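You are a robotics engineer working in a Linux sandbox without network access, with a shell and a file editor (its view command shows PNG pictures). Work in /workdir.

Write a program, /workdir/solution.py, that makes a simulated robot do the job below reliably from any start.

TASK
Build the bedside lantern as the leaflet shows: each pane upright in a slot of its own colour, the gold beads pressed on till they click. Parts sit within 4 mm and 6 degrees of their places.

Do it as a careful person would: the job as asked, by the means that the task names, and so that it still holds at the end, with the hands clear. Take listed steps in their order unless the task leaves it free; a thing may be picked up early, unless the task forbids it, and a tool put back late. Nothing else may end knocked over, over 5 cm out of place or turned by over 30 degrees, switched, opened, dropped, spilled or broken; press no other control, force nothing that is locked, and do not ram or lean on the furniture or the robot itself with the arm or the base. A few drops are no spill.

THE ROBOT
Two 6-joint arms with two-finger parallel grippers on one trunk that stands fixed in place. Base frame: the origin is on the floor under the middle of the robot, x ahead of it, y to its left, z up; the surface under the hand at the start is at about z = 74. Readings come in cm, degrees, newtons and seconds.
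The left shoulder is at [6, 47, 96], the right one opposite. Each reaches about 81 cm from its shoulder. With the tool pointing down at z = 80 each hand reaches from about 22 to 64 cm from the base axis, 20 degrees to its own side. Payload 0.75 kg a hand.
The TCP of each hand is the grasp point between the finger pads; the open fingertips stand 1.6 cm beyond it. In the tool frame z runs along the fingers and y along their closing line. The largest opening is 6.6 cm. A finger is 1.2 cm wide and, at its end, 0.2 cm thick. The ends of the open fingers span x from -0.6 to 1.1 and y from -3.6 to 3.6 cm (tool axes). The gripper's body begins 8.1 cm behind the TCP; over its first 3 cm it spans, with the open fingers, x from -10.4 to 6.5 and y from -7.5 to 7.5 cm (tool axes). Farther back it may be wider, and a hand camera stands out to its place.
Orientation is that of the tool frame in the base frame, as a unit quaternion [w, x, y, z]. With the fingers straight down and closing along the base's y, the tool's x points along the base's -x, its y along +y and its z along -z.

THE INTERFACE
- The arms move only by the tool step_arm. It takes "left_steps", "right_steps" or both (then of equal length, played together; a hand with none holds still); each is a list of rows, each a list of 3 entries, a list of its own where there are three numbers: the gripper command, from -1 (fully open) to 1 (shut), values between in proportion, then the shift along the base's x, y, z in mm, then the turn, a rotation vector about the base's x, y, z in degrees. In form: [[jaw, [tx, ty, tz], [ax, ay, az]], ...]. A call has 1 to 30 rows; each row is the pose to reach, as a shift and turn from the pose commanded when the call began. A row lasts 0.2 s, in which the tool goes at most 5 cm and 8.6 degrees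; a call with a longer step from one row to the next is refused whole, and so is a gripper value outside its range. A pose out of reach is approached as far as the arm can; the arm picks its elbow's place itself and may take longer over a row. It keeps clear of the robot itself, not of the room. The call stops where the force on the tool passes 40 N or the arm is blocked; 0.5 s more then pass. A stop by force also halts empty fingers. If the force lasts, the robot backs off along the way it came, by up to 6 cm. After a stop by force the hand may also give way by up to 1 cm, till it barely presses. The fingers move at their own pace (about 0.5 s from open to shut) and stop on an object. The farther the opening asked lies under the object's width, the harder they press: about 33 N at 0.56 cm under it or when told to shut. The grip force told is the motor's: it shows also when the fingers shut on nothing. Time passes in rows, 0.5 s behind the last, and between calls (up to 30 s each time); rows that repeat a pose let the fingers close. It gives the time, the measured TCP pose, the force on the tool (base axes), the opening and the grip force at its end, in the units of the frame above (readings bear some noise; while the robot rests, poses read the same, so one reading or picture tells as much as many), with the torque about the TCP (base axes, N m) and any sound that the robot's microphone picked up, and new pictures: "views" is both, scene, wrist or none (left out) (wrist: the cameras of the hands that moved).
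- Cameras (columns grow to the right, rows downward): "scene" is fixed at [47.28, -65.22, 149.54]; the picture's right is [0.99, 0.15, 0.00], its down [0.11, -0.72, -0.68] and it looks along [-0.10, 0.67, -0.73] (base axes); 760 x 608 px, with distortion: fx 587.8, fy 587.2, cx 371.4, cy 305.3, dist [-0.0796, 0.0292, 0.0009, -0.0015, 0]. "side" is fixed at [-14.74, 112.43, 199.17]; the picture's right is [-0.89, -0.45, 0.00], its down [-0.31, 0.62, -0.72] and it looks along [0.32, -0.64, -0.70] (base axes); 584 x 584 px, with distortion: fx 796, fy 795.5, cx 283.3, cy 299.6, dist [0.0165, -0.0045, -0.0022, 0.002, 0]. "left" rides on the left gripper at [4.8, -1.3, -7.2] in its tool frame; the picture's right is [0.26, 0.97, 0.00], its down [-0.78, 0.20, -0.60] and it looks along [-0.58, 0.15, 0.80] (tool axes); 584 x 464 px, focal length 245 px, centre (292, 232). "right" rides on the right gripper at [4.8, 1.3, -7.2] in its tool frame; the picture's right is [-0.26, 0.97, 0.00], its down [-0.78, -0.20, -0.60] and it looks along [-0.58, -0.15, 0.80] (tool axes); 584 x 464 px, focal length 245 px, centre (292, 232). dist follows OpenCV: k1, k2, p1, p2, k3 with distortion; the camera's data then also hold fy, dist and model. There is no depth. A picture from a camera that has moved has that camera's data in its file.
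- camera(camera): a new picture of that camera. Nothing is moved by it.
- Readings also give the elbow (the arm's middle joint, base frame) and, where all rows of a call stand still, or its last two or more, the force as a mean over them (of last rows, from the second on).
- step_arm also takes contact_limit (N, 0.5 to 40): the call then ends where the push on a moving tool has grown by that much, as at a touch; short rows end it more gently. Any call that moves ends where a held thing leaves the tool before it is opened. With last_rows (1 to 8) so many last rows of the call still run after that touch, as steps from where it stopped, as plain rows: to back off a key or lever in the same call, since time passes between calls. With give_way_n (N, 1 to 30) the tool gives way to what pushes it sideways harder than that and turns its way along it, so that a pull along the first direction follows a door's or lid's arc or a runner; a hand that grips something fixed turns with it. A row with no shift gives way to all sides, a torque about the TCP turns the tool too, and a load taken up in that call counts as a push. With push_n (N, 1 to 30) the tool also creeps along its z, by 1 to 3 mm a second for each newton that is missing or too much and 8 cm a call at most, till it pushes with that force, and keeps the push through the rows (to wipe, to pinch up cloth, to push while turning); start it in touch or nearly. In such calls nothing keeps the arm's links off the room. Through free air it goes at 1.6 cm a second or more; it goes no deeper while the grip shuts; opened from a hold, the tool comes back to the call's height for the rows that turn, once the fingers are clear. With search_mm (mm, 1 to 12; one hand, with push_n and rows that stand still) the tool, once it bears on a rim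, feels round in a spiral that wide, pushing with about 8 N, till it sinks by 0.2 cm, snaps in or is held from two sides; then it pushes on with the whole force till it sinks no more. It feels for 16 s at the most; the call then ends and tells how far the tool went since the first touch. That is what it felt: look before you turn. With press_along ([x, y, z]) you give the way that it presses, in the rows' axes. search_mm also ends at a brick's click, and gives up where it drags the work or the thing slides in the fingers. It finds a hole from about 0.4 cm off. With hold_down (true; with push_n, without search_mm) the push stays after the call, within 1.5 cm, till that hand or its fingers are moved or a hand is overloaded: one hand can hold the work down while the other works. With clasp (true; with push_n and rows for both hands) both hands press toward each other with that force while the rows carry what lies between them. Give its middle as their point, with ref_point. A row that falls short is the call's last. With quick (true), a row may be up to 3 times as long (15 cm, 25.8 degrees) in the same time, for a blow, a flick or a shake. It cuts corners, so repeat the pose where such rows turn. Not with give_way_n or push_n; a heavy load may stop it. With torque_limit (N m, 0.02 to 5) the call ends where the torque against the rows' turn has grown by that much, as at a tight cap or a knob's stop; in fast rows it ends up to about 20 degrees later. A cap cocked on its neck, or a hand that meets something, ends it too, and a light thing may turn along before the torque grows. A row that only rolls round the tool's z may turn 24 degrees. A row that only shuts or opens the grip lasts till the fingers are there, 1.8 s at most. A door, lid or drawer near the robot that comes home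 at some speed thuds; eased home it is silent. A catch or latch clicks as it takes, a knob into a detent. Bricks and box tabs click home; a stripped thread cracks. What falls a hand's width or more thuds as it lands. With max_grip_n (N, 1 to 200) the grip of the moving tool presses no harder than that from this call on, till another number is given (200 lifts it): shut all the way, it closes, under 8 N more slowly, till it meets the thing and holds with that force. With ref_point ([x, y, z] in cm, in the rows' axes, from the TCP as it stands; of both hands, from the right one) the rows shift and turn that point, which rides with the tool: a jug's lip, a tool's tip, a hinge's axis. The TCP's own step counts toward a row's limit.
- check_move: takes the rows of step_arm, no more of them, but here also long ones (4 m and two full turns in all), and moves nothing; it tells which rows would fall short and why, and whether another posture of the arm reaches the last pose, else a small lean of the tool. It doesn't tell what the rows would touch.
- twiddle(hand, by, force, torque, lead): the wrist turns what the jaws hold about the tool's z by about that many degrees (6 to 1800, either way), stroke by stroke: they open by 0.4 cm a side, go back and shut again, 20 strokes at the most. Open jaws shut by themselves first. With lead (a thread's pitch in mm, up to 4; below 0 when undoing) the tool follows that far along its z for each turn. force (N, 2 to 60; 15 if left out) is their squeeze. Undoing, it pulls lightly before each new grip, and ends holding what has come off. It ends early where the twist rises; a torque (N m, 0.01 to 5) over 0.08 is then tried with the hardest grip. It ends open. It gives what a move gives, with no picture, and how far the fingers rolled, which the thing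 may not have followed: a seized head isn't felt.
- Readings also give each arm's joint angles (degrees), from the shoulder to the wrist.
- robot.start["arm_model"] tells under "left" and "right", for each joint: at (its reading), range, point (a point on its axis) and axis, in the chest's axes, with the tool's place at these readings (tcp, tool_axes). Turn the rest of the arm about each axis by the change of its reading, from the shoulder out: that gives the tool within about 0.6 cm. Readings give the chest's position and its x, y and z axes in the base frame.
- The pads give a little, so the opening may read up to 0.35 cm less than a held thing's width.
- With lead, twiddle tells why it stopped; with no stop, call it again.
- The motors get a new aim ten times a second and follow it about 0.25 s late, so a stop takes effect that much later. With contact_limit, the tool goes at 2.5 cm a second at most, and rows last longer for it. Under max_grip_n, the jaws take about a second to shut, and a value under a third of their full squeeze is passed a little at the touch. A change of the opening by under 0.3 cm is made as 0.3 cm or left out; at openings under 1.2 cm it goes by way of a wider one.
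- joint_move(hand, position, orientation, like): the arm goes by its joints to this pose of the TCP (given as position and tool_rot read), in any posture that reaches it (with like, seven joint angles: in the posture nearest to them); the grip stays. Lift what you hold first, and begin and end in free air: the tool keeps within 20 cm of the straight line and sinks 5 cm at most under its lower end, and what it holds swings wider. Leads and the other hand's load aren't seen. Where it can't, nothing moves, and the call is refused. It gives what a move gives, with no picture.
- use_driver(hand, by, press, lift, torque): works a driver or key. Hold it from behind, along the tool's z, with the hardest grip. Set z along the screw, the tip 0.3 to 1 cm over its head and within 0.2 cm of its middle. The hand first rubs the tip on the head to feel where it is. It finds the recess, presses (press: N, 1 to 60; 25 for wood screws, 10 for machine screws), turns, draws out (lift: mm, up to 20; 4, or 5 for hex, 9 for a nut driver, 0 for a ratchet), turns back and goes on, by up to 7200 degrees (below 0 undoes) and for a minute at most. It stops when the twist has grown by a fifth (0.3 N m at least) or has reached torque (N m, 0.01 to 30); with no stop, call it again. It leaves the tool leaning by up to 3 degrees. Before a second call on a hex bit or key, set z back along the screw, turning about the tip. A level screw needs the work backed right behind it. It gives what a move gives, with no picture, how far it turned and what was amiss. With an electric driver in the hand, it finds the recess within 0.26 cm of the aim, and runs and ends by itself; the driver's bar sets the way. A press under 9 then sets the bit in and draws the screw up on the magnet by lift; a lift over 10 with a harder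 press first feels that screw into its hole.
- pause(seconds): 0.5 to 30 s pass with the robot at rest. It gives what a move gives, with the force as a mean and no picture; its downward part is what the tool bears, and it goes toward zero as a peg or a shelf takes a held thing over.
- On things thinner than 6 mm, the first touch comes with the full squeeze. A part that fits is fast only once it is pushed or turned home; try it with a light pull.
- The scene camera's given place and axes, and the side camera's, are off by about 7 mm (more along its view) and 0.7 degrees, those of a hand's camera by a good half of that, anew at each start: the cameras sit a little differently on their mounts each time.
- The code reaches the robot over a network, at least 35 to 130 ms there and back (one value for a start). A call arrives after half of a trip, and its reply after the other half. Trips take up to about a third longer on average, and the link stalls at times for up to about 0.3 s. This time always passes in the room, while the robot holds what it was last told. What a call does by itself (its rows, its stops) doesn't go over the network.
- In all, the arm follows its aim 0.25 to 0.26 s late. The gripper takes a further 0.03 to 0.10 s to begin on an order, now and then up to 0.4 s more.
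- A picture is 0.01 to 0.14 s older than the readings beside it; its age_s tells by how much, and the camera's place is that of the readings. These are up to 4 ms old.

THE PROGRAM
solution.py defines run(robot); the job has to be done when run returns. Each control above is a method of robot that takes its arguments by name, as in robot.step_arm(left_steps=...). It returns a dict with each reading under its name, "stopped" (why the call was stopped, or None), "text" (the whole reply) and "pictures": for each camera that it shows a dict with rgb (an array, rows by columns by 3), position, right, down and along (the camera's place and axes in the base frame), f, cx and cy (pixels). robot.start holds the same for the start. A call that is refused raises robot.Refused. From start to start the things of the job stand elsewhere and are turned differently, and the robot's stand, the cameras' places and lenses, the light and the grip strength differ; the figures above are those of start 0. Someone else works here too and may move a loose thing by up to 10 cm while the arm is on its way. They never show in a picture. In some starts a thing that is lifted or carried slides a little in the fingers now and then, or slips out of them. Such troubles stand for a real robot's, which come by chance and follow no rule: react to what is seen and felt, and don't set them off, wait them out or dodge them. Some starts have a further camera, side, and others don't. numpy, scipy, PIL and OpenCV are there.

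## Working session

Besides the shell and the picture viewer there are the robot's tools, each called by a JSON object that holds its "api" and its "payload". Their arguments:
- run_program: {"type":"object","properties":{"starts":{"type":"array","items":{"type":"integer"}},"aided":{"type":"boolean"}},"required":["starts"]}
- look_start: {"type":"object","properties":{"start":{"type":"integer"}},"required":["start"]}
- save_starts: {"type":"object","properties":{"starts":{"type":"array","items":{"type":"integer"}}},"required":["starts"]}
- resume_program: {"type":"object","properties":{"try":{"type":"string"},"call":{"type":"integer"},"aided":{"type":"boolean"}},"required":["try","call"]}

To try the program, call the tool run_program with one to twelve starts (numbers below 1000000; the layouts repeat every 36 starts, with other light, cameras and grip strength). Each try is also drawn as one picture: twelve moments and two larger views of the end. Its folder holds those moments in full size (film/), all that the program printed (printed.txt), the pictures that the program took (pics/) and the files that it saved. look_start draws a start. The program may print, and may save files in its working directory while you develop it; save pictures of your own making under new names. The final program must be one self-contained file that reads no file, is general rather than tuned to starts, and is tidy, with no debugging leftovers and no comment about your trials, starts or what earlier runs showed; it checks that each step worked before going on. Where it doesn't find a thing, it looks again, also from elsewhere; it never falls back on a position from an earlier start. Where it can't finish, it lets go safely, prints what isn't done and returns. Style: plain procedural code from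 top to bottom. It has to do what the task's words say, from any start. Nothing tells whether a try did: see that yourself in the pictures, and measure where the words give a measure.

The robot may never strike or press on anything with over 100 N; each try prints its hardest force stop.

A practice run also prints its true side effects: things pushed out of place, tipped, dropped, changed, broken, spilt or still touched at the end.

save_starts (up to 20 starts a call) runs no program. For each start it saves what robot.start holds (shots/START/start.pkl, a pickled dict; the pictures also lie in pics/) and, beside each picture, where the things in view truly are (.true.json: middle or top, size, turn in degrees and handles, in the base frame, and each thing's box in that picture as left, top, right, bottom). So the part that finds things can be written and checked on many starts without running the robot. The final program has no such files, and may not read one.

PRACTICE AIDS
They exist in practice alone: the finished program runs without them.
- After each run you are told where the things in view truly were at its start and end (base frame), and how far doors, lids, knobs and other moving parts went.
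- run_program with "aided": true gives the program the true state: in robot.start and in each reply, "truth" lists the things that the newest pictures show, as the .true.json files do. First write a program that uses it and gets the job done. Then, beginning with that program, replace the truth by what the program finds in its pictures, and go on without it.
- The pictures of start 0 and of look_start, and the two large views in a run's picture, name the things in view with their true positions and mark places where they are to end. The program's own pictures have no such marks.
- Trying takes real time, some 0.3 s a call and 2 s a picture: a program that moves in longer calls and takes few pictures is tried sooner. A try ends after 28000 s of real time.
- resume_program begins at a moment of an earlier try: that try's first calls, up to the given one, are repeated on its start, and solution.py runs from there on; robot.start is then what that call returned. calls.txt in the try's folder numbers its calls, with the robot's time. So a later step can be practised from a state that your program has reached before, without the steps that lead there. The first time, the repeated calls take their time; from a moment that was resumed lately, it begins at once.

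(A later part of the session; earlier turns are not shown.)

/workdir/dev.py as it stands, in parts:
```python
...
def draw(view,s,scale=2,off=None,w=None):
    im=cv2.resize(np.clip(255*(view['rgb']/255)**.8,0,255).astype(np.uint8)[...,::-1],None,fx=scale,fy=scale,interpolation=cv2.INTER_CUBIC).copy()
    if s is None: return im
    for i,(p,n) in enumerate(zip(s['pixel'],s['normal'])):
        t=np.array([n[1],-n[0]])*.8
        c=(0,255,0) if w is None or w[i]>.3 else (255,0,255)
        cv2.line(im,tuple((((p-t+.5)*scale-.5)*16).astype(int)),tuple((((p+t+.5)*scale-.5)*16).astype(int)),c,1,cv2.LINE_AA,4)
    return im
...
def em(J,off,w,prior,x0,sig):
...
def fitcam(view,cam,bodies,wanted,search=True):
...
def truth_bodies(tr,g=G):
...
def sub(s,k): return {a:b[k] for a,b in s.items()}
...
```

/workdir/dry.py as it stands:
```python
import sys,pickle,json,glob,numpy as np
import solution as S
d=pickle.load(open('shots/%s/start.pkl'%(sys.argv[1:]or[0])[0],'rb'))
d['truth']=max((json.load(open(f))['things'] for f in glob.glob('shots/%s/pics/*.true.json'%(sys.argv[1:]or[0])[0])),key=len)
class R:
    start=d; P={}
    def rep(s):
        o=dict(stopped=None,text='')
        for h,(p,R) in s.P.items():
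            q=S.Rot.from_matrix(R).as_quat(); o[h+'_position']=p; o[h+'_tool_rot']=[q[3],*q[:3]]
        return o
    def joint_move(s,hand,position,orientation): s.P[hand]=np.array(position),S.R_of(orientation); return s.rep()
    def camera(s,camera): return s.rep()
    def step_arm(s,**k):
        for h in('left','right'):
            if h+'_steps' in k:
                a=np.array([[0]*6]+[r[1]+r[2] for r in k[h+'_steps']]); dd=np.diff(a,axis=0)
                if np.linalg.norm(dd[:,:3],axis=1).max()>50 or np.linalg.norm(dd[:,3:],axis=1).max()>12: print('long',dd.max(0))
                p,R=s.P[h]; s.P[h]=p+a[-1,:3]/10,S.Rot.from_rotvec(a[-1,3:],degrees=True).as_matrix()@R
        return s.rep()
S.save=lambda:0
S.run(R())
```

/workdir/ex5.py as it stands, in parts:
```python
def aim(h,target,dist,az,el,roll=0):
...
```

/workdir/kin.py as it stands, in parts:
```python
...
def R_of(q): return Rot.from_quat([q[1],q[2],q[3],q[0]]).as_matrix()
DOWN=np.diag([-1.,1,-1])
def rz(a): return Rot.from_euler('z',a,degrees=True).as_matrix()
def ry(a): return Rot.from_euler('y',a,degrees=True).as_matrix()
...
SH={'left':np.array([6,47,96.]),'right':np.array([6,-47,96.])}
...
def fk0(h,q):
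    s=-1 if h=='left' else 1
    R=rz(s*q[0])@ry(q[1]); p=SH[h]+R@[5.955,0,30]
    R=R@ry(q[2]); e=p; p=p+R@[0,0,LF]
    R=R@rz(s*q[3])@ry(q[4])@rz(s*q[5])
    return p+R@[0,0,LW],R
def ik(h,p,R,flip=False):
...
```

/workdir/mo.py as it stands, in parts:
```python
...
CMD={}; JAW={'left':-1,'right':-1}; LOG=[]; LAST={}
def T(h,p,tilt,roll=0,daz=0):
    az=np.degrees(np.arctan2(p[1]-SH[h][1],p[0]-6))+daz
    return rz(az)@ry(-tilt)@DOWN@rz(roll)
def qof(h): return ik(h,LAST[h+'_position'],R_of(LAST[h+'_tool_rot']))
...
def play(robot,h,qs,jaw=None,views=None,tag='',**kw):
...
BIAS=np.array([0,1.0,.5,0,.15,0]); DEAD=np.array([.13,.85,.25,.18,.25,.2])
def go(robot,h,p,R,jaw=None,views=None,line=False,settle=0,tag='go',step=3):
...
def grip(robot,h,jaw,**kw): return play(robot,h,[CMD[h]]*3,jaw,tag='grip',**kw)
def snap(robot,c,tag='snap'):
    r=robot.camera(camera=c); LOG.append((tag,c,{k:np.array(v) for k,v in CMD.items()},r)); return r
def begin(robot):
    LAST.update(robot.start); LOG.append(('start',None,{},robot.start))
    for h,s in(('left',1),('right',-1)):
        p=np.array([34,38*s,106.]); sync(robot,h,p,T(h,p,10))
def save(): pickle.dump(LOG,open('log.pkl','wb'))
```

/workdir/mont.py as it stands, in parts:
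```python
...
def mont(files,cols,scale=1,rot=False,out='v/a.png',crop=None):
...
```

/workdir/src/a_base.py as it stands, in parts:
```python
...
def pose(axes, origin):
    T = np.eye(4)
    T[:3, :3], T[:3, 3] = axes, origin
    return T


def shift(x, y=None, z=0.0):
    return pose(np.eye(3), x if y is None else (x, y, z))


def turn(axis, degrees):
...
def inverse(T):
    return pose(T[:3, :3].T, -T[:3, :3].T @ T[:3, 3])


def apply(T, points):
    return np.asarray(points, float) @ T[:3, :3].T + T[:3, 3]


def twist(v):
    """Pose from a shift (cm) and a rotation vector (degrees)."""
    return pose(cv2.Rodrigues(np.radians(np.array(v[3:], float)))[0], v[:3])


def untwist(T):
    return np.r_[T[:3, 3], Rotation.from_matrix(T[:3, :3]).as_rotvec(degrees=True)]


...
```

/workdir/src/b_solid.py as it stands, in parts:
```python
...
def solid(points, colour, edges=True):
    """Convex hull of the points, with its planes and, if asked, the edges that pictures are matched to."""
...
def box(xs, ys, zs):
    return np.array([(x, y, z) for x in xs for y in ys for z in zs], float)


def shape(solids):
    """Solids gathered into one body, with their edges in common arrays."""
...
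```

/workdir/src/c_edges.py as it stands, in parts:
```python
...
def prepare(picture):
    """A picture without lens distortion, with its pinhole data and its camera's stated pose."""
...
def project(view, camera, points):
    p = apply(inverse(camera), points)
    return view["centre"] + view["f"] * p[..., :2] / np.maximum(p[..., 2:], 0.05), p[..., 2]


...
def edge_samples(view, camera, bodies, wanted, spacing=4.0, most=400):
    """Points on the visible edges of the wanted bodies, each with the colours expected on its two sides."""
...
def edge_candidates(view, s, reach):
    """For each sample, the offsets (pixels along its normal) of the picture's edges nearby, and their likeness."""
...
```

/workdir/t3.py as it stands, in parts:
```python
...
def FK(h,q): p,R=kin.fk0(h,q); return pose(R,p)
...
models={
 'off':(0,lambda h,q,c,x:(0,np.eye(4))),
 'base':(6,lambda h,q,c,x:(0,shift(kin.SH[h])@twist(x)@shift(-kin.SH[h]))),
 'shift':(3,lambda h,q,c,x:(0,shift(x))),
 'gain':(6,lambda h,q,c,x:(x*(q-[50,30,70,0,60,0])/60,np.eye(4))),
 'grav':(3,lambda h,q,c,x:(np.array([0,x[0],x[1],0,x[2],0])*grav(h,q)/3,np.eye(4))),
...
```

```bash
cd /workdir
cat >> dev.py <<'E'
def genfit(items,make,p,prior,rounds,verbose=True):
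    """p: dict of values, prior: dict key->sigma; make(it,p)->(bodies,cam); it['keys'] optional subset"""
    keys=list(prior); p0=dict(p)
    for reach,sig in rounds:
        Js,offs,ws=[],[],[]
        for it in items:
            b0,cam=make(it,p); v=it['v']
            s=edge_samples(v,cam,b0,it.get('wanted',range(len(b0))),3,600)
            if 'mask' in it: px=s['pixel'].round().astype(int); s=sub(s,it['mask'][px[:,1],px[:,0]]==0)
            if 'sel' in it: s=sub(s,it['sel'](s,b0))
            off,w=edge_candidates(v,s,reach)
            def pix(bs,cam):
                P=np.zeros_like(s['point'])
                for b in np.unique(s['body']):
                    m=s['body']==b; e=b0[b][0]['ends'][s['edge'][m]]; t=s['along'][m][:,None]; q=apply(bs[b][1],bs[b][0]['points'])
                    P[m]=q[e[:,0]]*(1-t)+q[e[:,1]]*t
                return np.sum(project(v,cam,P)[0]*s['normal'],1)
            x0=pix(b0,cam); J=np.zeros((len(x0),len(keys)))
            for i,k in enumerate(keys):
                if '#' in k and k.split('#')[0] not in it.get('own',()): continue
                g=dict(p); g[k]+=1e-3; J[:,i]=(pix(*make(it,g))-x0)/1e-3
            Js.append(J);offs.append(off);ws.append(w); it['s']=s; it['cam_']=cam
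        x,W,r=em(np.vstack(Js),np.vstack(offs),np.vstack(ws),np.diag([1/prior[k]**2 for k in keys]),np.array([p0[k]-p[k] for k in keys]),sig)
        for k,d in zip(keys,x): p[k]=round(float(p[k]+d),3)
        n=0
        for it in items: m=len(it['s']['body']); it['W']=W[n:n+m]; n+=m
        if verbose: print('W %.3f rms %.3f'%(W.mean(),np.sqrt(np.average(r*r,weights=W))))
    print({k:p[k] for k in keys if '#' not in k})
def six(p,name): return twist([p[f'{name}#{i}'] for i in range(6)])
def add6(p,prior,name,sp,sr):
    for i in range(6): p[f'{name}#{i}']=0.; prior[f'{name}#{i}']=(sp if np.isscalar(sp) else sp[i]) if i<3 else (sr if np.isscalar(sr) else sr[i-3])
E
cat > t9.py <<'E'
from t3 import *
from functools import lru_cache
CAL={}
for st,h,Q,true,Cm in data:
    f=models['base'][1]
    def res(x):
        return np.concatenate([untwist(inverse(f(h,q,0,x[12:])[1]@FK(h,q+x[:6])@twist(x[6:12]))@U) for q,U in zip(Q,true)]+[x*.05])
    x=least_squares(res,np.zeros(18)).x
    D=[c for c in C if c['key']==st and c['h']==h]
    M=[inverse(FK(h,kin.ik(h,c['read'][h+'_position'],kin.R_of(c['read'][h+'_tool_rot']))))@c['stated'] for c in D]
    M0=M[0]@twist(np.mean([untwist(inverse(M[0])@m) for m in M],0))
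    x[5]+=x[11]*(-1 if h=='left' else 1); mount=turn('z',-x[11])@twist(x[6:12])@M0
    CAL[st,h]=x,mount
    print(st,h,M0[:3,3],mount[:3,3])
pickle.dump(CAL,open('cal.pkl','wb'))
E
python t9.py
cat > t10.py <<'E'
from dev import *
import kin
from functools import lru_cache
CAL=pickle.load(open('cal.pkl','rb'))
def tool(st,h,r):
    x,m=CAL[st,h]; q=kin.ik(h,r[h+'_position'],kin.R_of(r[h+'_tool_rot'])); p,R=kin.fk0(h,q+x[:6])
    return shift(kin.SH[h])@twist(x[12:])@shift(-kin.SH[h])@pose(R,p)
K=(45,42,40)
FK_='X0 W0 T0 Z0 W1 Z1 T1 S1 W2 Z2 Y0 RX0 RX1 RZ0 RZ1 RY'.split()
@lru_cache(None)
def shapes(*a):
    g=dict(zip(FK_,a)); sl=lambda z:g['S1']*(g['Z0']-z)/(g['Z0']-g['Z2'])
    w=lambda z:g['W0']+(g['W2']-g['W0'])*(g['Z0']-z)/(g['Z0']-g['Z2'])
    pts=np.vstack([box((g['X0']-w(z),g['X0']+w(z)),(g['Y0']+sl(z),g['Y0']+t),(z,)) for z,t in((g['Z0'],g['T0']),(g['Z1'],g['T1']),(g['Z2'],g['W1']))])
    return [shape([solid(pts*[1,s,1],K)]) for s in(1,-1)]+[shape([solid(box((g['RX0'],g['RX1']),(-g['RY'],g['RY']),(g['RZ0'],g['RZ1'])),K)])]
p=dict(X0=.25,W0=.48,T0=.1,Z0=1.6,W1=2.2,Z1=-3,T1=2.0,S1=.2,W2=2.7,Z2=-4.4,Y0=0.,RX0=-2.2,RX1=2.6,RZ0=-10.8,RZ1=-8.1,RY=7.5)
prior={k:.1 for k in FK_}; prior['RY']=.01; prior['RZ1']=.01;prior['Z2']=.001
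items=[]
log=pickle.load(open('runs/009_start0/log.pkl','rb')); add6(p,prior,'ext',.3,.5); p['extroll']=0; prior['extroll']=.5
for tag,h,c,r in log:
    if 'left_position' in r: last=r
    if tag=='gr': items.append(dict(v=prepare(r['pictures']['right']),ext=True,cam=tool(0,'right',last)@CAL[0,'right'][1],T=tool(0,'left',last),gap=last['left_grip_width'],own=['ext']))
next_=len(items)
for st in(0,4,14):
    log=pickle.load(open(f'runs/008_start{st}/log.pkl','rb'))
    for h in('left','right'): add6(p,prior,f'm{st}{h}',.05,[.1,.1,1])
    for tag,h,c,r in log:
        if tag=='grip':
            items.append(dict(v=prepare(r['pictures'][h]),ext=False,cam=CAL[st,h][1],gap=r[h+'_grip_width'],own=[f'm{st}{h}'],wanted=[0,1],sel=lambda s,b:s['point'][:,2]>-2.5))
print([it['gap'] for it in items[next_:next_+6]])
def make(it,p):
    a,b,c=shapes(*[p[k] for k in FK_])
    if it['ext']: T=it['T']@turn('z',p['extroll']); cam=it['cam']@six(p,'ext')
    else: T=np.eye(4); cam=six(p,it['own'][0])@it['cam']
    return [(a,T@shift(0,it['gap']/2)),(b,T@shift(0,-it['gap']/2)),(c,T)],cam
genfit(items,make,p,prior,[(14,[8,6,5,4,3]),(8,[4,3,3,2,2]),(5,[2,2,1.5,1,1]),(4,[1.5,1,1,.8])])
print({k:v for k,v in p.items() if '#' in k})
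a=np.hstack([draw(it['v'],it['s'],2,w=it['W'])[::-1,::-1][80:560,280:800] for it in(items[0],items[2],items[16])])
b=np.hstack([draw(it['v'],it['s'],2,w=it['W'])[::-1,::-1][100:640,150:930] for it in(items[next_+5],items[next_+8])])
cv2.imwrite('v/a.png',np.vstack([a,b]))
E
time python t10.py
```

```text
0 left [ 4.84 -1.22 -7.17] [ 5.29 -1.23 -7.6 ]
0 right [ 4.8   1.35 -7.31] [ 4.76  1.17 -7.51]
4 left [ 4.84 -1.22 -7.17] [ 4.82 -1.6  -7.04]
4 right [ 4.8   1.35 -7.3 ] [ 5.12  0.83 -7.67]
14 left [ 4.83 -1.23 -7.17] [ 5.46 -1.56 -7.57]
14 right [ 4.8   1.35 -7.3 ] [ 4.63  1.52 -6.93]
[5.02, 3.3, 1.72, 0.4, 0.0, 6.6]
W 0.582 rms 1.788
W 0.641 rms 1.115
W 0.568 rms 0.712
W 0.519 rms 0.630
{'X0': 0.167, 'W0': 0.564, 'T0': 0.096, 'Z0': 1.832, 'W1': 2.63, 'Z1': -3.0, 'T1': 2.0, 'S1': 0.402, 'W2': 1.978, 'Z2': -4.4, 'Y0': 0.052, 'RX0': -1.721, 'RX1': 1.708, 'RZ0': -9.154, 'RZ1': -8.108, 'RY': 7.48, 'extroll': -0.223}
{'ext#0': 0.21, 'ext#1': -0.661, 'ext#2': 0.719, 'ext#3': -1.005, 'ext#4': -0.229, 'ext#5': -0.914, 'm0left#0': -0.011, 'm0left#1': -0.026, 'm0left#2': 0.025, 'm0left#3': 0.305, 'm0left#4': -0.278, 'm0left#5': -0.019, 'm0right#0': -0.024, 'm0right#1': 0.008, 'm0right#2': 0.169, 'm0right#3': -0.279, 'm0right#4': -0.426, 'm0right#5': 0.28, 'm4left#0': -0.017, 'm4left#1': -0.023, 'm4left#2': -0.077, 'm4left#3': 0.399, 'm4left#4': -0.409, 'm4left#5': 0.183, 'm4right#0': -0.03, 'm4right#1': 0.013, 'm4right#2': 0.111, 'm4right#3': -0.165, 'm4right#4': -0.351, 'm4right#5': 0.136, 'm14left#0': -0.035, 'm14left#1': -0.012, 'm14left#2': 0.132, 'm14left#3': 0.367, 'm14left#4': -0.282, 'm14left#5': -0.161, 'm14right#0': -0.003, 'm14right#1': 0.008, 'm14right#2': 0.104, 'm14right#3': -0.348, 'm14right#4': -0.431, 'm14right#5': -0.085}
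real	0m2.349s
user	0m2.342s
sys	0m0.589s
```

View /workdir/v/a.png

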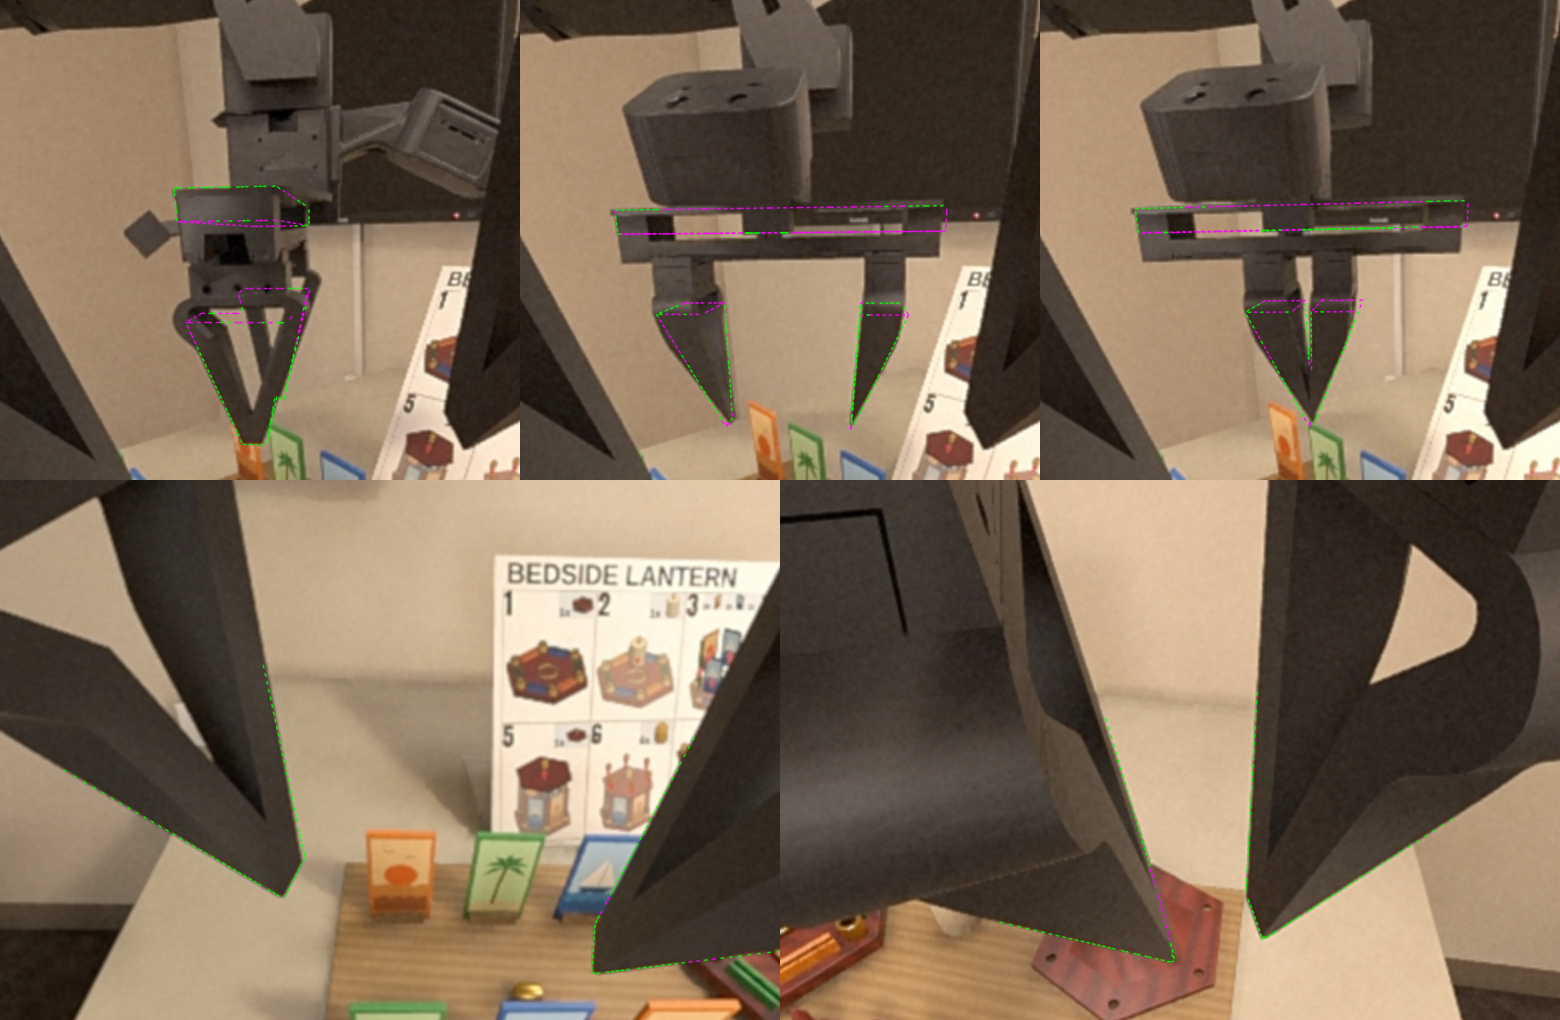

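```bash
cd /workdir && python - <<'E'
import re
s=open('t10.py').read()
s=s.replace("FK_='X0 W0 T0 Z0 W1 Z1 T1 S1 W2 Z2 Y0 RX0 RX1 RZ0 RZ1 RY'","FK_='X0 W0 T0 Z0 X2 W3 X3 T1 S1 W2 Z2 Y0 RX0 RX1 RZ0 RZ1 RY'")
a=s.index("    g=dict(zip(FK_,a))"); b=s.index("    return [shape")
s=s[:a]+"""    g=dict(zip(FK_,a))
    pts=np.vstack([box((g['X0']-g['W0'],g['X0']+g['W0']),(g['Y0'],g['Y0']+g['T0']),(g['Z0'],)),box((g['X2']-g['W2'],g['X2']+g['W2']),(g['S1'],),(g['Z2'],)),box((g['X3']-g['W3'],g['X3']+g['W3']),(g['T1'],),(g['Z2'],))])
"""+s[b:]
s=re.sub(r"p=dict\(X0.*","p=dict(X0=.17,W0=.56,T0=.1,Z0=1.8,X2=.17,W3=1.7,X3=.17,T1=2.1,S1=.35,W2=1.7,Z2=-3.3,Y0=0.,RX0=-1.75,RX1=1.75,RZ0=-9.2,RZ1=-6.7,RY=7.4)",s)
s=s.replace("prior['RY']=.01; prior['RZ1']=.01;","").replace(",.05,[.1,.1,1])",",.05,[.1,.1,.3])")
s=s.replace("    if tag=='gr':","""    if tag=='gr' and not items:
        v=prepare(r['pictures']['right']); cam=tool(0,'right',last)@CAL[0,'right'][1]
        c2,s,W,_=fitcam(v,cam,list(truth_bodies(log[0][3]['truth']).values()),[0,1,8,9,10,11,12,13],False); print('cam dev',untwist(inverse(cam)@c2),W.mean())
    if tag=='gr':""").replace("cam=tool(0,'right',last)@CAL[0,'right'][1],T","cam=c2,T").replace("'ext',.3,.5","'ext',.1,.1")
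s=s.replace("print({k:v for k,v in p.items() if '#' in k})","print(np.array([v for k,v in p.items() if '#' in k]).reshape(-1,6))")
s=s.replace("cv2.imwrite('v/a.png',np.vstack([a,b]))","cv2.imwrite('v/a.png',a)")
open('t10.py','w').write(s)
E
python t10.py
```

```text
cam dev [ 0.1  -0.08  0.06 -0.12  0.   -0.1 ] 0.592083262800631
[5.02, 3.3, 1.72, 0.4, 0.0, 6.6]
W 0.702 rms 1.145
W 0.681 rms 0.821
W 0.631 rms 0.519
W 0.612 rms 0.400
{'X0': 0.333, 'W0': 0.5, 'T0': 0.128, 'Z0': 1.65, 'X2': -0.083, 'W3': 1.951, 'X3': -0.115, 'T1': 2.303, 'S1': 0.489, 'W2': 1.837, 'Z2': -3.3, 'Y0': -0.001, 'RX0': -1.73, 'RX1': 1.561, 'RZ0': -9.521, 'RZ1': -7.129, 'RY': 7.373, 'extroll': 0.063}
[[-0.01 -0.08  0.33  0.02  0.04  0.15]
 [-0.   -0.02  0.01  0.09  0.03 -0.04]
 [-0.01  0.01  0.16 -0.14  0.    0.29]
 [-0.   -0.02 -0.1   0.15 -0.    0.12]
 [-0.02  0.01  0.09 -0.01 -0.    0.1 ]
 [-0.03 -0.01  0.11  0.2   0.02 -0.11]
 [ 0.01  0.01  0.08 -0.11  0.01 -0.03]]
```

View /workdir/v/a.png

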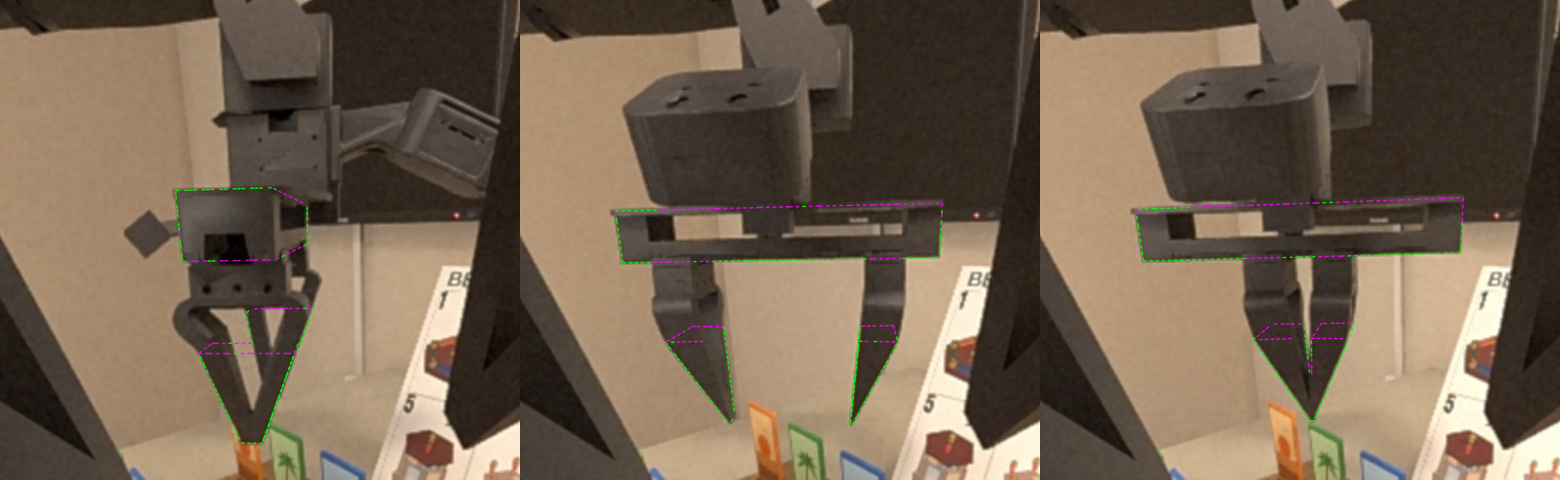

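```bash
cd /workdir
python - <<'E'
import cv2,numpy as np,glob
from mont import mont
print([f.split('/')[-1] for f in sorted(glob.glob('runs/005_start0/pics/*.png'))])
mont(sorted(glob.glob('runs/005_start0/pics/*.png'))[4:]+['runs/009_start0/pics/098_right.png','runs/009_start0/pics/103_right.png'],6,.45,True)
E
```

```text
['000_left.png', '000_right.png', '000_scene.png', '000_side.png', '004_right.png', '005_right.png', '006_right.png', '008_right.png', '009_right.png', '010_right.png', '013_right.png', '014_right.png', '018_right.png', '020_right.png', '022_left.png', '024_left.png', '026_left.png', '030_left.png', '034_left.png', '036_left.png', '036_scene.png']
```

View /workdir/v/a.png

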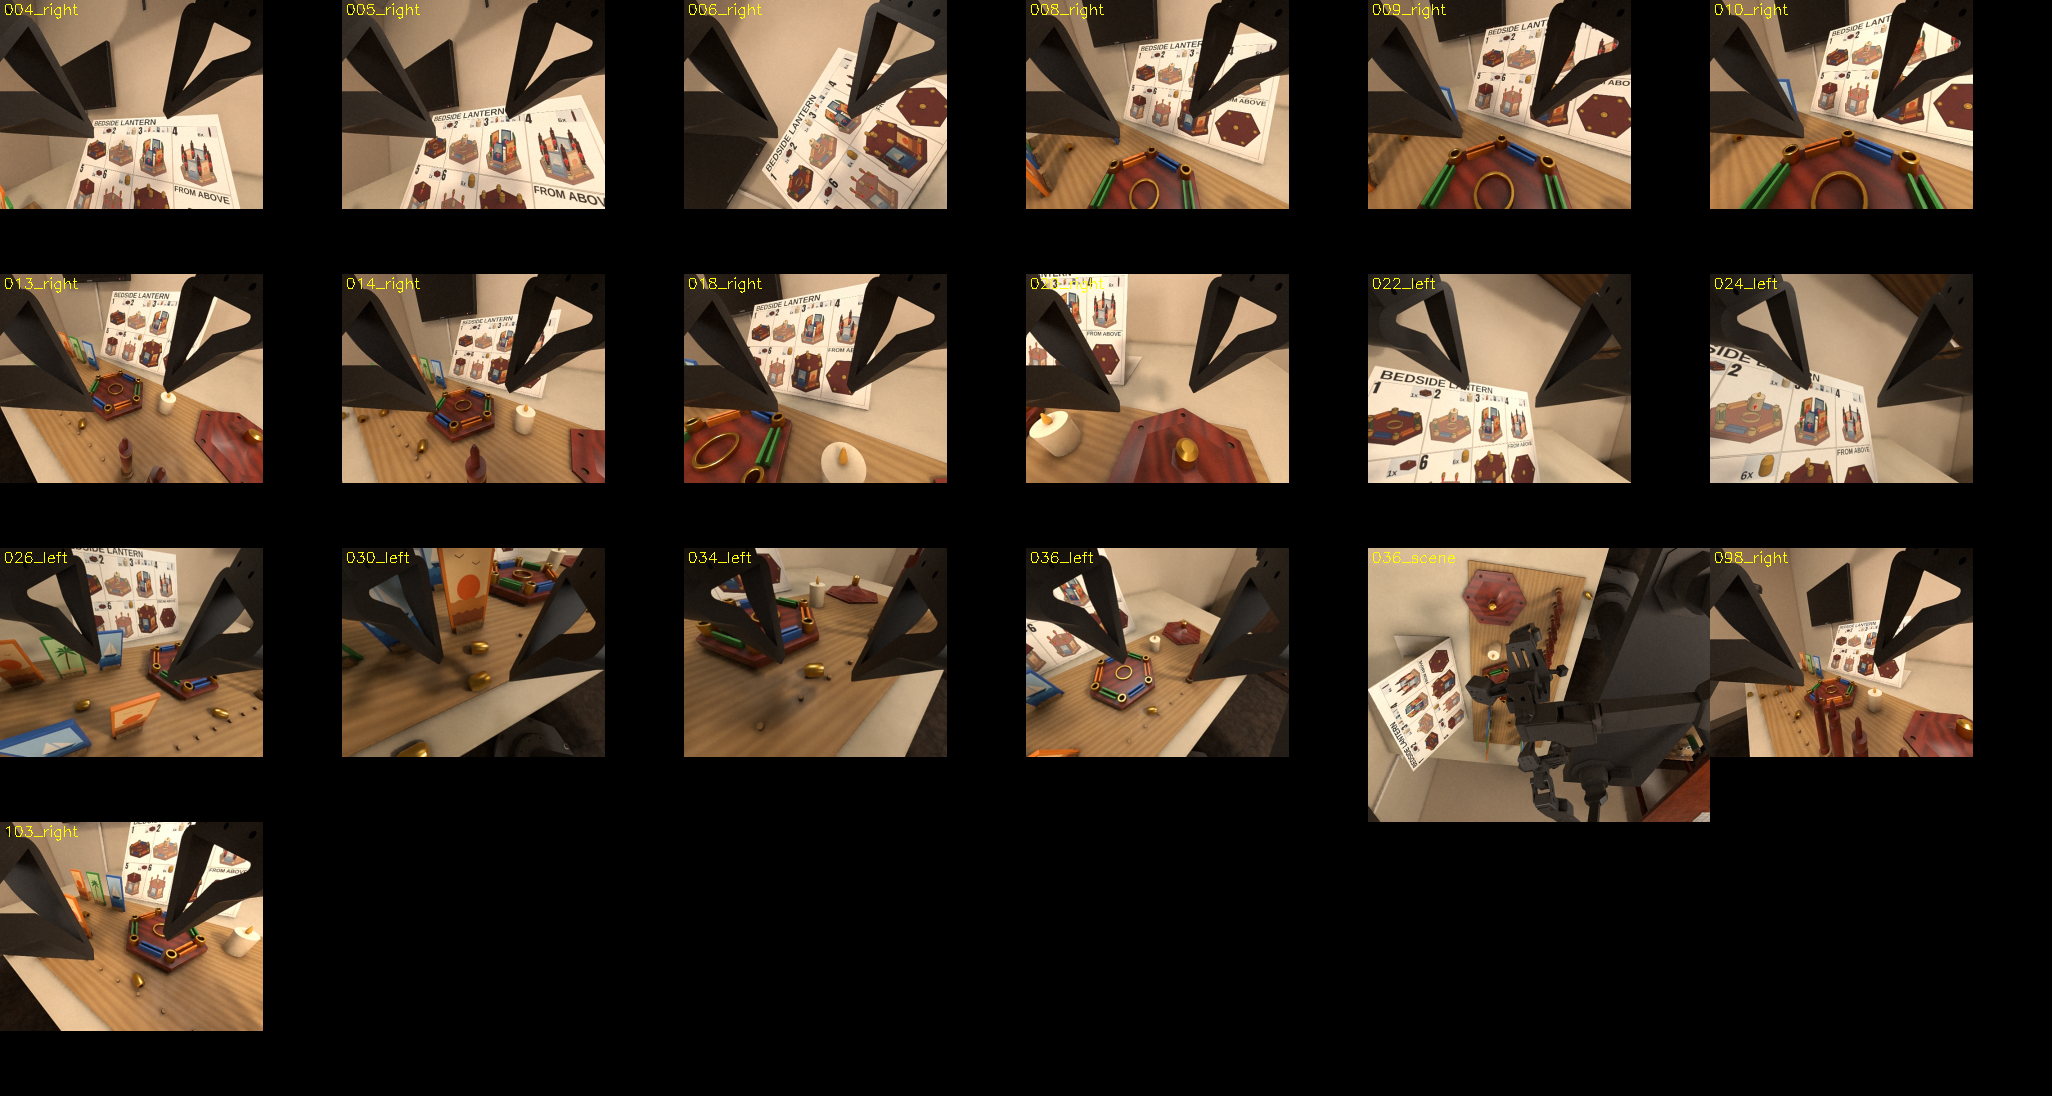

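```bash
cd /workdir && python - <<'E'
import pickle
C=pickle.load(open('cal.pkl','rb'))
s=open('ex5.py').read(); s=s[:s.index('def run')]
open('ex_aim.py','w').write(s+"CAL={%s}\n"%','.join("'%s':np.array(%s)"%(h,C[0,h][0].round(3).tolist()) for h in('left','right'))+'''
def base(h): return shift(SH[h])@twist(CAL[h][12:])@shift(-SH[h])
def toread(h,U):
    V=inverse(base(h))@U; q=ik(h,V[:3,3],V[:3,:3]); assert q is not None,U
    return fk0(h,q-CAL[h][:6])
def true(h):
    p,R=fk0(h,qof(h)+CAL[h][:6]); return base(h)@pose(R,p)
def tgo(robot,h,U,**k): return go(robot,h,*toread(h,U),**k)
def trim(robot,h,U,pt,n=4):
    for i in range(n):
        e=apply(U,pt)-apply(true(h),pt); print(' trim',e.round(2))
        if np.linalg.norm(e[:2])<.06 and abs(e[2])<.12: return
        q=qof(h); f=lambda q:(lambda p,R:p+R@pt)(*fk0(h,q))
        J=np.array([(f(q+d)-f(q))/.01 for d in np.eye(6)[:3]*.01]).T
        dq=np.r_[np.linalg.solve(J,e),0,0,0]; off=CMD[h]-q
        want=-BIAS+np.sign(dq)*DEAD*.7
        new=np.where(dq>.03,np.maximum(off,want),np.where(dq<-.03,np.minimum(off,want),off))
        play(robot,h,[q+new+dq*.5,q+new+dq,q+new+dq])
def show(robot,h,tg,dist,az,el,tag):
    p,R=aim(h,tg,dist,az,el); tgo(robot,h,pose(R,p)); snap(robot,h,tag)
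def park(robot,h):
    p=np.array([34,38*(1 if h=='left' else -1),106.]); go(robot,h,p,T(h,p,10))
def st(h): print(h,'gap',LAST[h+'_grip_width'],LAST[h+'_gripper_force'],'F',LAST[h+'_contact_force'],true(h)[:3,3].round(2))
''')
E
cat > ex8.py <<'E'
def run(robot):
    begin(robot)
    P=shift(51.5,3,74.6); up=lambda z:shift(0,0,z)
    # post
    h='right'; g=np.array([38.5,-12,74.6+12.95]); U=pose(T(h,g,40),g)@shift(-.3,0,-.95); pt=np.array([.3,0,.95]); foot=apply(inverse(U),[38.5,-12,74.6])
    tgo(robot,h,up(6)@U,jaw=.2); tgo(robot,h,U,line=True); trim(robot,h,U,pt); snap(robot,h,'pre'); grip(robot,h,1); st(h); snap(robot,h,'held')
    tgo(robot,h,up(4)@U,line=True); tgo(robot,h,up(17)@U,line=True); st(h)
    S=shift(3,12,15)@U; tgo(robot,h,S); snap(robot,h,'held'); f=apply(S,foot)
    show(robot,'left',f+[0,0,7],24,-50,15,'post'); show(robot,'left',f+[0,0,2],16,-50,15,'post'); show(robot,'left',f+[0,0,3],17,-30,5,'post'); show(robot,'left',f+[0,0,9],20,-35,10,'post')
    k=apply(P,[-6.75,-3.9,2.02]); V=shift(k-apply(U,foot))@U
    show(robot,'left',k+[0,0,3],24,-55,30,'watch')
    tgo(robot,h,up(8)@V); tgo(robot,h,up(2.2)@V,line=True); trim(robot,h,up(2.2)@V,foot); snap(robot,'left','hover'); snap(robot,h,'hover')
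    tgo(robot,h,up(1.2)@V,line=True); st(h); tgo(robot,h,up(-.2)@V,line=True); st(h); print('want',V[:3,3]); snap(robot,'left','in')
    grip(robot,h,.2); tgo(robot,h,up(5)@V,line=True); snap(robot,'left','done'); park(robot,h); grip(robot,h,-1)
    # pane
    h='left'; g=np.array([41.8,21,74.6+10]); U=pose(rz(0)@ry(-35)@DOWN,g)@shift(-.3,0,-1.0); foot=apply(inverse(U),[41.8,21,74.6]); pt=np.array([.3,0,1.])
    tgo(robot,h,up(12)@U); tgo(robot,h,up(5)@U); tgo(robot,h,U,line=True); trim(robot,h,U,pt); snap(robot,h,'pre'); grip(robot,h,1); st(h); snap(robot,h,'held')
    tgo(robot,h,up(4)@U,line=True); tgo(robot,h,up(17)@U,line=True); st(h)
    S=shift(0,-10,17)@U; tgo(robot,h,S); snap(robot,h,'held'); f=apply(S,foot)
    show(robot,'right',f+[0,0,6],24,55,15,'pane'); show(robot,'right',f+[0,0,3],18,45,10,'pane')
    k=apply(P,[-3.375,5.846,2.02]); V=shift(k)@turn('z',-60)@shift(-apply(U,foot))@U
    show(robot,'right',k+[0,0,3],26,45,35,'watch')
    tgo(robot,h,up(10)@V); tgo(robot,h,up(1.6)@V,line=True); trim(robot,h,up(1.6)@V,foot); snap(robot,'right','hover'); snap(robot,h,'hover')
    tgo(robot,h,up(.7)@V,line=True); st(h); tgo(robot,h,up(-.2)@V,line=True); st(h); print('want',V[:3,3]); snap(robot,'right','in')
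    grip(robot,h,-1); tgo(robot,h,up(6)@V,line=True); snap(robot,'right','done'); park(robot,'right')
    tgo(robot,h,up(16)@V,line=True)
    show(robot,h,np.array([41.8,21,75.5]),22,-60,62,'holder'); show(robot,h,np.array([32.6,23.6,75.5]),20,-40,65,'bead')
    # bead
    g=np.array([32.6,23.6,75.5]); U=pose(rz(2)@DOWN,g)@shift(-.3,0,-1.1)
    tgo(robot,h,up(16)@U,jaw=0); tgo(robot,h,up(4)@U,line=True); snap(robot,h,'bead'); tgo(robot,h,U,line=True); trim(robot,h,U,pt); snap(robot,h,'pre'); grip(robot,h,1); st(h)
    tgo(robot,h,up(20)@U,line=True); snap(robot,h,'held')
    g=np.array([40,6,98.])
    for tilt,roll in((20,0),(20,90),(20,-90)):
        tgo(robot,h,pose(T(h,g,tilt,roll),g)); show(robot,'right',g,19,50,10,'bead')
    park(robot,h)
    # roof
    h='right'; g=np.array([56.7,-28.8,74.6+4.0]); U=pose(T(h,g,35),g)@shift(-.3,0,-.9)
    tgo(robot,h,up(22)@U,jaw=-.3); tgo(robot,h,up(5)@U,line=True); tgo(robot,h,U,line=True); trim(robot,h,U,pt); snap(robot,h,'pre'); grip(robot,h,1); st(h)
    tgo(robot,h,up(22)@U,line=True); snap(robot,h,'held'); st(h)
    g2=np.array([46,-6,104.]); S=pose(T(h,g2,35),g2); tgo(robot,h,S); snap(robot,h,'held')
    show(robot,'left',g2+[0,0,-4],32,-50,0,'roof'); show(robot,'left',g2+[0,0,-4],30,-55,-15,'roof')
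    save()
E
cat src/a_base.py kin.py mo.py ex_aim.py ex8.py > solution.py; sed -i "s/o=dict(stopped=None,text='')/o=dict(stopped=None,text='',left_grip_width=0,right_grip_width=0)/" dry.py; python dry.py | grep -v trim
```

```text
right gap 0 0.1 F [-0.5, -1.5, -0.8] [ 38.29 -12.33  88.47]
right gap 0 0.1 F [-0.5, -1.5, -0.8] [ 38.1  -12.31 107.53]
right gap 0 0.1 F [-0.5, -1.5, -0.8] [44.74 -1.08 92.11]
right gap 0 0.1 F [-0.5, -1.5, -0.8] [44.58 -0.94 90.71]
want [44.49086048 -1.17907333 90.4905785 ]
left gap 0 0.1 F [-0.1, -0.2, -0.3] [41.43 20.95 85.59]
left gap 0 0.1 F [-0.1, -0.2, -0.3] [ 41.46  20.95 104.42]
left gap 0 0.1 F [-0.1, -0.2, -0.3] [48.27  9.06 88.69]
left gap 0 0.1 F [-0.1, -0.2, -0.3] [48.13  8.91 87.79]
want [47.96108459  9.12990982 87.61122498]
left gap 0 0.1 F [-0.1, -0.2, -0.3] [32.93 23.65 76.61]
right gap 0 0.1 F [-0.5, -1.5, -0.8] [ 56.47 -28.97  79.51]
right gap 0 0.1 F [-0.5, -1.5, -0.8] [ 56.45 -28.82 103.76]
```

```bash
cd /workdir && sed -i "s/k+\[0,0,3\],26,45,35/k+[0,0,3],30,45,35/" ex8.py && cat src/a_base.py kin.py mo.py ex_aim.py ex8.py > solution.py
```

```text
(no output)
```

{"api": "run_program", "payload": {"starts": [0], "aided": true}}

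```text
start 0: the program ran to its end; ended at 221 s after 124 calls; force stops 0; side effects: ln roof is still touched; ln bead0 is still touched; picture: runs/012_start0/film.png
truly, at the start (base frame, cm): lantern plinth middle [51.5, 3.0, 76.5], turned -90.0 degrees; electric candle middle [55.8, -11.8, 78.0], turned 30.0 degrees; lantern post middle [38.5, -12.0, 81.7], turned -90.0 degrees; lantern post middle [38.5, -16.4, 81.7], turned -90.0 degrees; lantern post middle [38.5, -20.8, 81.7], turned -90.0 degrees; lantern post middle [38.5, -25.2, 81.7], turned -90.0 degrees; lantern post middle [38.5, -29.6, 81.7], turned -90.0 degrees; lantern post middle [38.5, -34.0, 81.7], turned -90.0 degrees; green pane middle [41.8, 39.0, 80.4], turned -90.0 degrees; blue pane middle [41.8, 30.0, 80.4], turned -90.0 degrees; orange pane middle [41.8, 21.0, 80.4], turned -90.0 degrees; green pane middle [56.8, 30.0, 80.4], turned -90.0 degrees; blue pane middle [56.8, 21.0, 80.4], turned -90.0 degrees; orange pane middle [56.8, 39.0, 80.4], turned -90.0 degrees; lantern roof middle [56.7, -28.8, 77.4], turned -178.0 degrees; gold bead middle [32.6, 23.6, 75.4], turned 2.0 degrees
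truly, at the end (base frame, cm): lantern plinth middle [51.5, 3.0, 76.5], turned -90.0 degrees; electric candle middle [55.8, -11.8, 78.0], turned 30.0 degrees; lantern post middle [35.9, 0.1, 75.4], turned 100.0 degrees; lantern post middle [38.5, -16.4, 81.7], turned -90.0 degrees; lantern post middle [38.5, -20.8, 81.7], turned -90.0 degrees; lantern post middle [38.5, -25.2, 81.7], turned -90.0 degrees; lantern post middle [38.5, -29.6, 81.7], turned -90.0 degrees; lantern post middle [38.5, -34.0, 81.7], turned -90.0 degrees; green pane middle [41.7, 39.0, 80.4], turned -90.0 degrees; blue pane middle [41.7, 30.0, 80.4], turned -90.0 degrees; orange pane middle [45.1, 14.3, 77.2], turned -149.0 degrees; green pane middle [56.7, 30.0, 80.4], turned -90.0 degrees; blue pane middle [56.7, 21.0, 80.4], turned -90.0 degrees; orange pane middle [56.7, 39.0, 80.4], turned -90.0 degrees; lantern roof middle [46.1, -5.7, 101.6], turned -151.0 degrees; gold bead middle [37.1, 34.4, 85.2], turned -117.0 degrees
 trim [-0.07 -0.13 -0.15]
 trim [-0.14  0.12  0.02]
 trim [-0.09 -0.01 -0.15]
 trim [-0.03 -0.   -0.1 ]
right gap 0.53 33.0 F [0.2, -0.5, 1.8] [ 38.26 -12.26  88.58]
right gap 0.56 33.1 F [0.8, 0.4, -3.3] [ 38.07 -12.41 105.57]
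 trim [-0.04 -0.06 -0.01]
 trim [-0.13  0.01  0.01]
 trim [-0.08  0.09  0.11]
 trim [0.1  0.06 0.28]
right gap 0.53 33.0 F [-2.1, -2.2, 7.7] [44.52 -1.03 92.28]
right gap 0.53 32.9 F [-0.1, -0.6, 14.3] [45.01 -0.61 92.25]
want [44.49086048 -1.17907333 90.4905785 ]
 trim [-0.08  0.09  0.01]
 trim [-0.06  0.12 -0.02]
 trim [-0.01  0.06 -0.08]
 trim [ 0.2  -0.13  0.12]
left gap 5.58 33.2 F [-1.7, 0.3, 1.7] [41.56 20.92 85.67]
left gap 5.58 32.8 F [0.6, -1.2, -4.1] [ 41.32  21.01 102.65]
 trim [-0.2   0.05 -0.11]
 trim [-0.23  0.09 -0.12]
 trim [-0.18  0.06 -0.09]
 trim [-0.16 -0.04 -0.09]
left gap 5.58 32.8 F [-5.7, 3.9, 6.5] [48.03  8.91 88.81]
left gap 5.58 32.8 F [0.4, -0.3, 11.6] [48.37  8.64 88.74]
want [47.96108459  9.12990982 87.61122498]
 trim [-0.25  0.23 -0.21]
 trim [-0.07  0.05  0.05]
 trim [-0.11  0.08 -0.12]
 trim [-0.01  0.01 -0.06]
left gap 2.28 32.7 F [-0.7, -0.4, 2.2] [32.9  23.61 76.65]
 trim [-0.1  -0.08 -0.01]
 trim [-0.06 -0.02  0.03]
 trim [-0.05 -0.01  0.04]
right gap 2.08 32.8 F [5.2, 1.3, -0.2] [ 56.36 -28.98  79.36]
right gap 2.08 33.3 F [0.6, -0.2, -5.9] [ 56.3  -29.04 101.03]
STOP go None ["left hand out of reach, approached as far as the arm can: row 6 (row 6: the arm would meet the robot's body; short by 0.4 cm and 1.0 degrees)"]
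```

```bash
cd /workdir && python - <<'E'
import pickle,cv2,numpy as np
log=pickle.load(open('runs/012_start0/log.pkl','rb'))
S=[(i,t,h) for i,(t,h,c,r) in enumerate(log) if i and r.get('pictures')]
print(S)
ims=[]
for i,t,h in S[:12]:
    im=log[i][3]['pictures'][h]['rgb'][::-1,::-1,::-1]
    im=(255*(im/255)**.75).astype(np.uint8)[90:,70:510].copy(); cv2.putText(im,f'{i} {t} {h}',(3,14),0,.5,(0,255,255)); ims.append(im)
cv2.imwrite('v/a.png',np.vstack([np.hstack(ims[i:i+4]) for i in(0,4,8)]))
E
```

```text
[(8, 'pre', 'right'), (10, 'held', 'right'), (14, 'held', 'right'), (16, 'post', 'left'), (18, 'post', 'left'), (22, 'post', 'left'), (24, 'post', 'left'), (27, 'watch', 'left'), (34, 'hover', 'left'), (35, 'hover', 'right'), (38, 'in', 'left'), (41, 'done', 'left'), (52, 'pre', 'left'), (54, 'held', 'left'), (58, 'held', 'left'), (60, 'pane', 'right'), (62, 'pane', 'right'), (64, 'watch', 'right'), (71, 'hover', 'right'), (72, 'hover', 'left'), (75, 'in', 'right'), (78, 'done', 'right'), (82, 'holder', 'left'), (84, 'bead', 'left'), (87, 'bead', 'left'), (92, 'pre', 'left'), (95, 'held', 'left'), (98, 'bead', 'right'), (101, 'bead', 'right'), (105, 'bead', 'right'), (112, 'pre', 'right'), (115, 'held', 'right'), (117, 'held', 'right'), (120, 'roof', 'left'), (124, 'roof', 'left')]
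```

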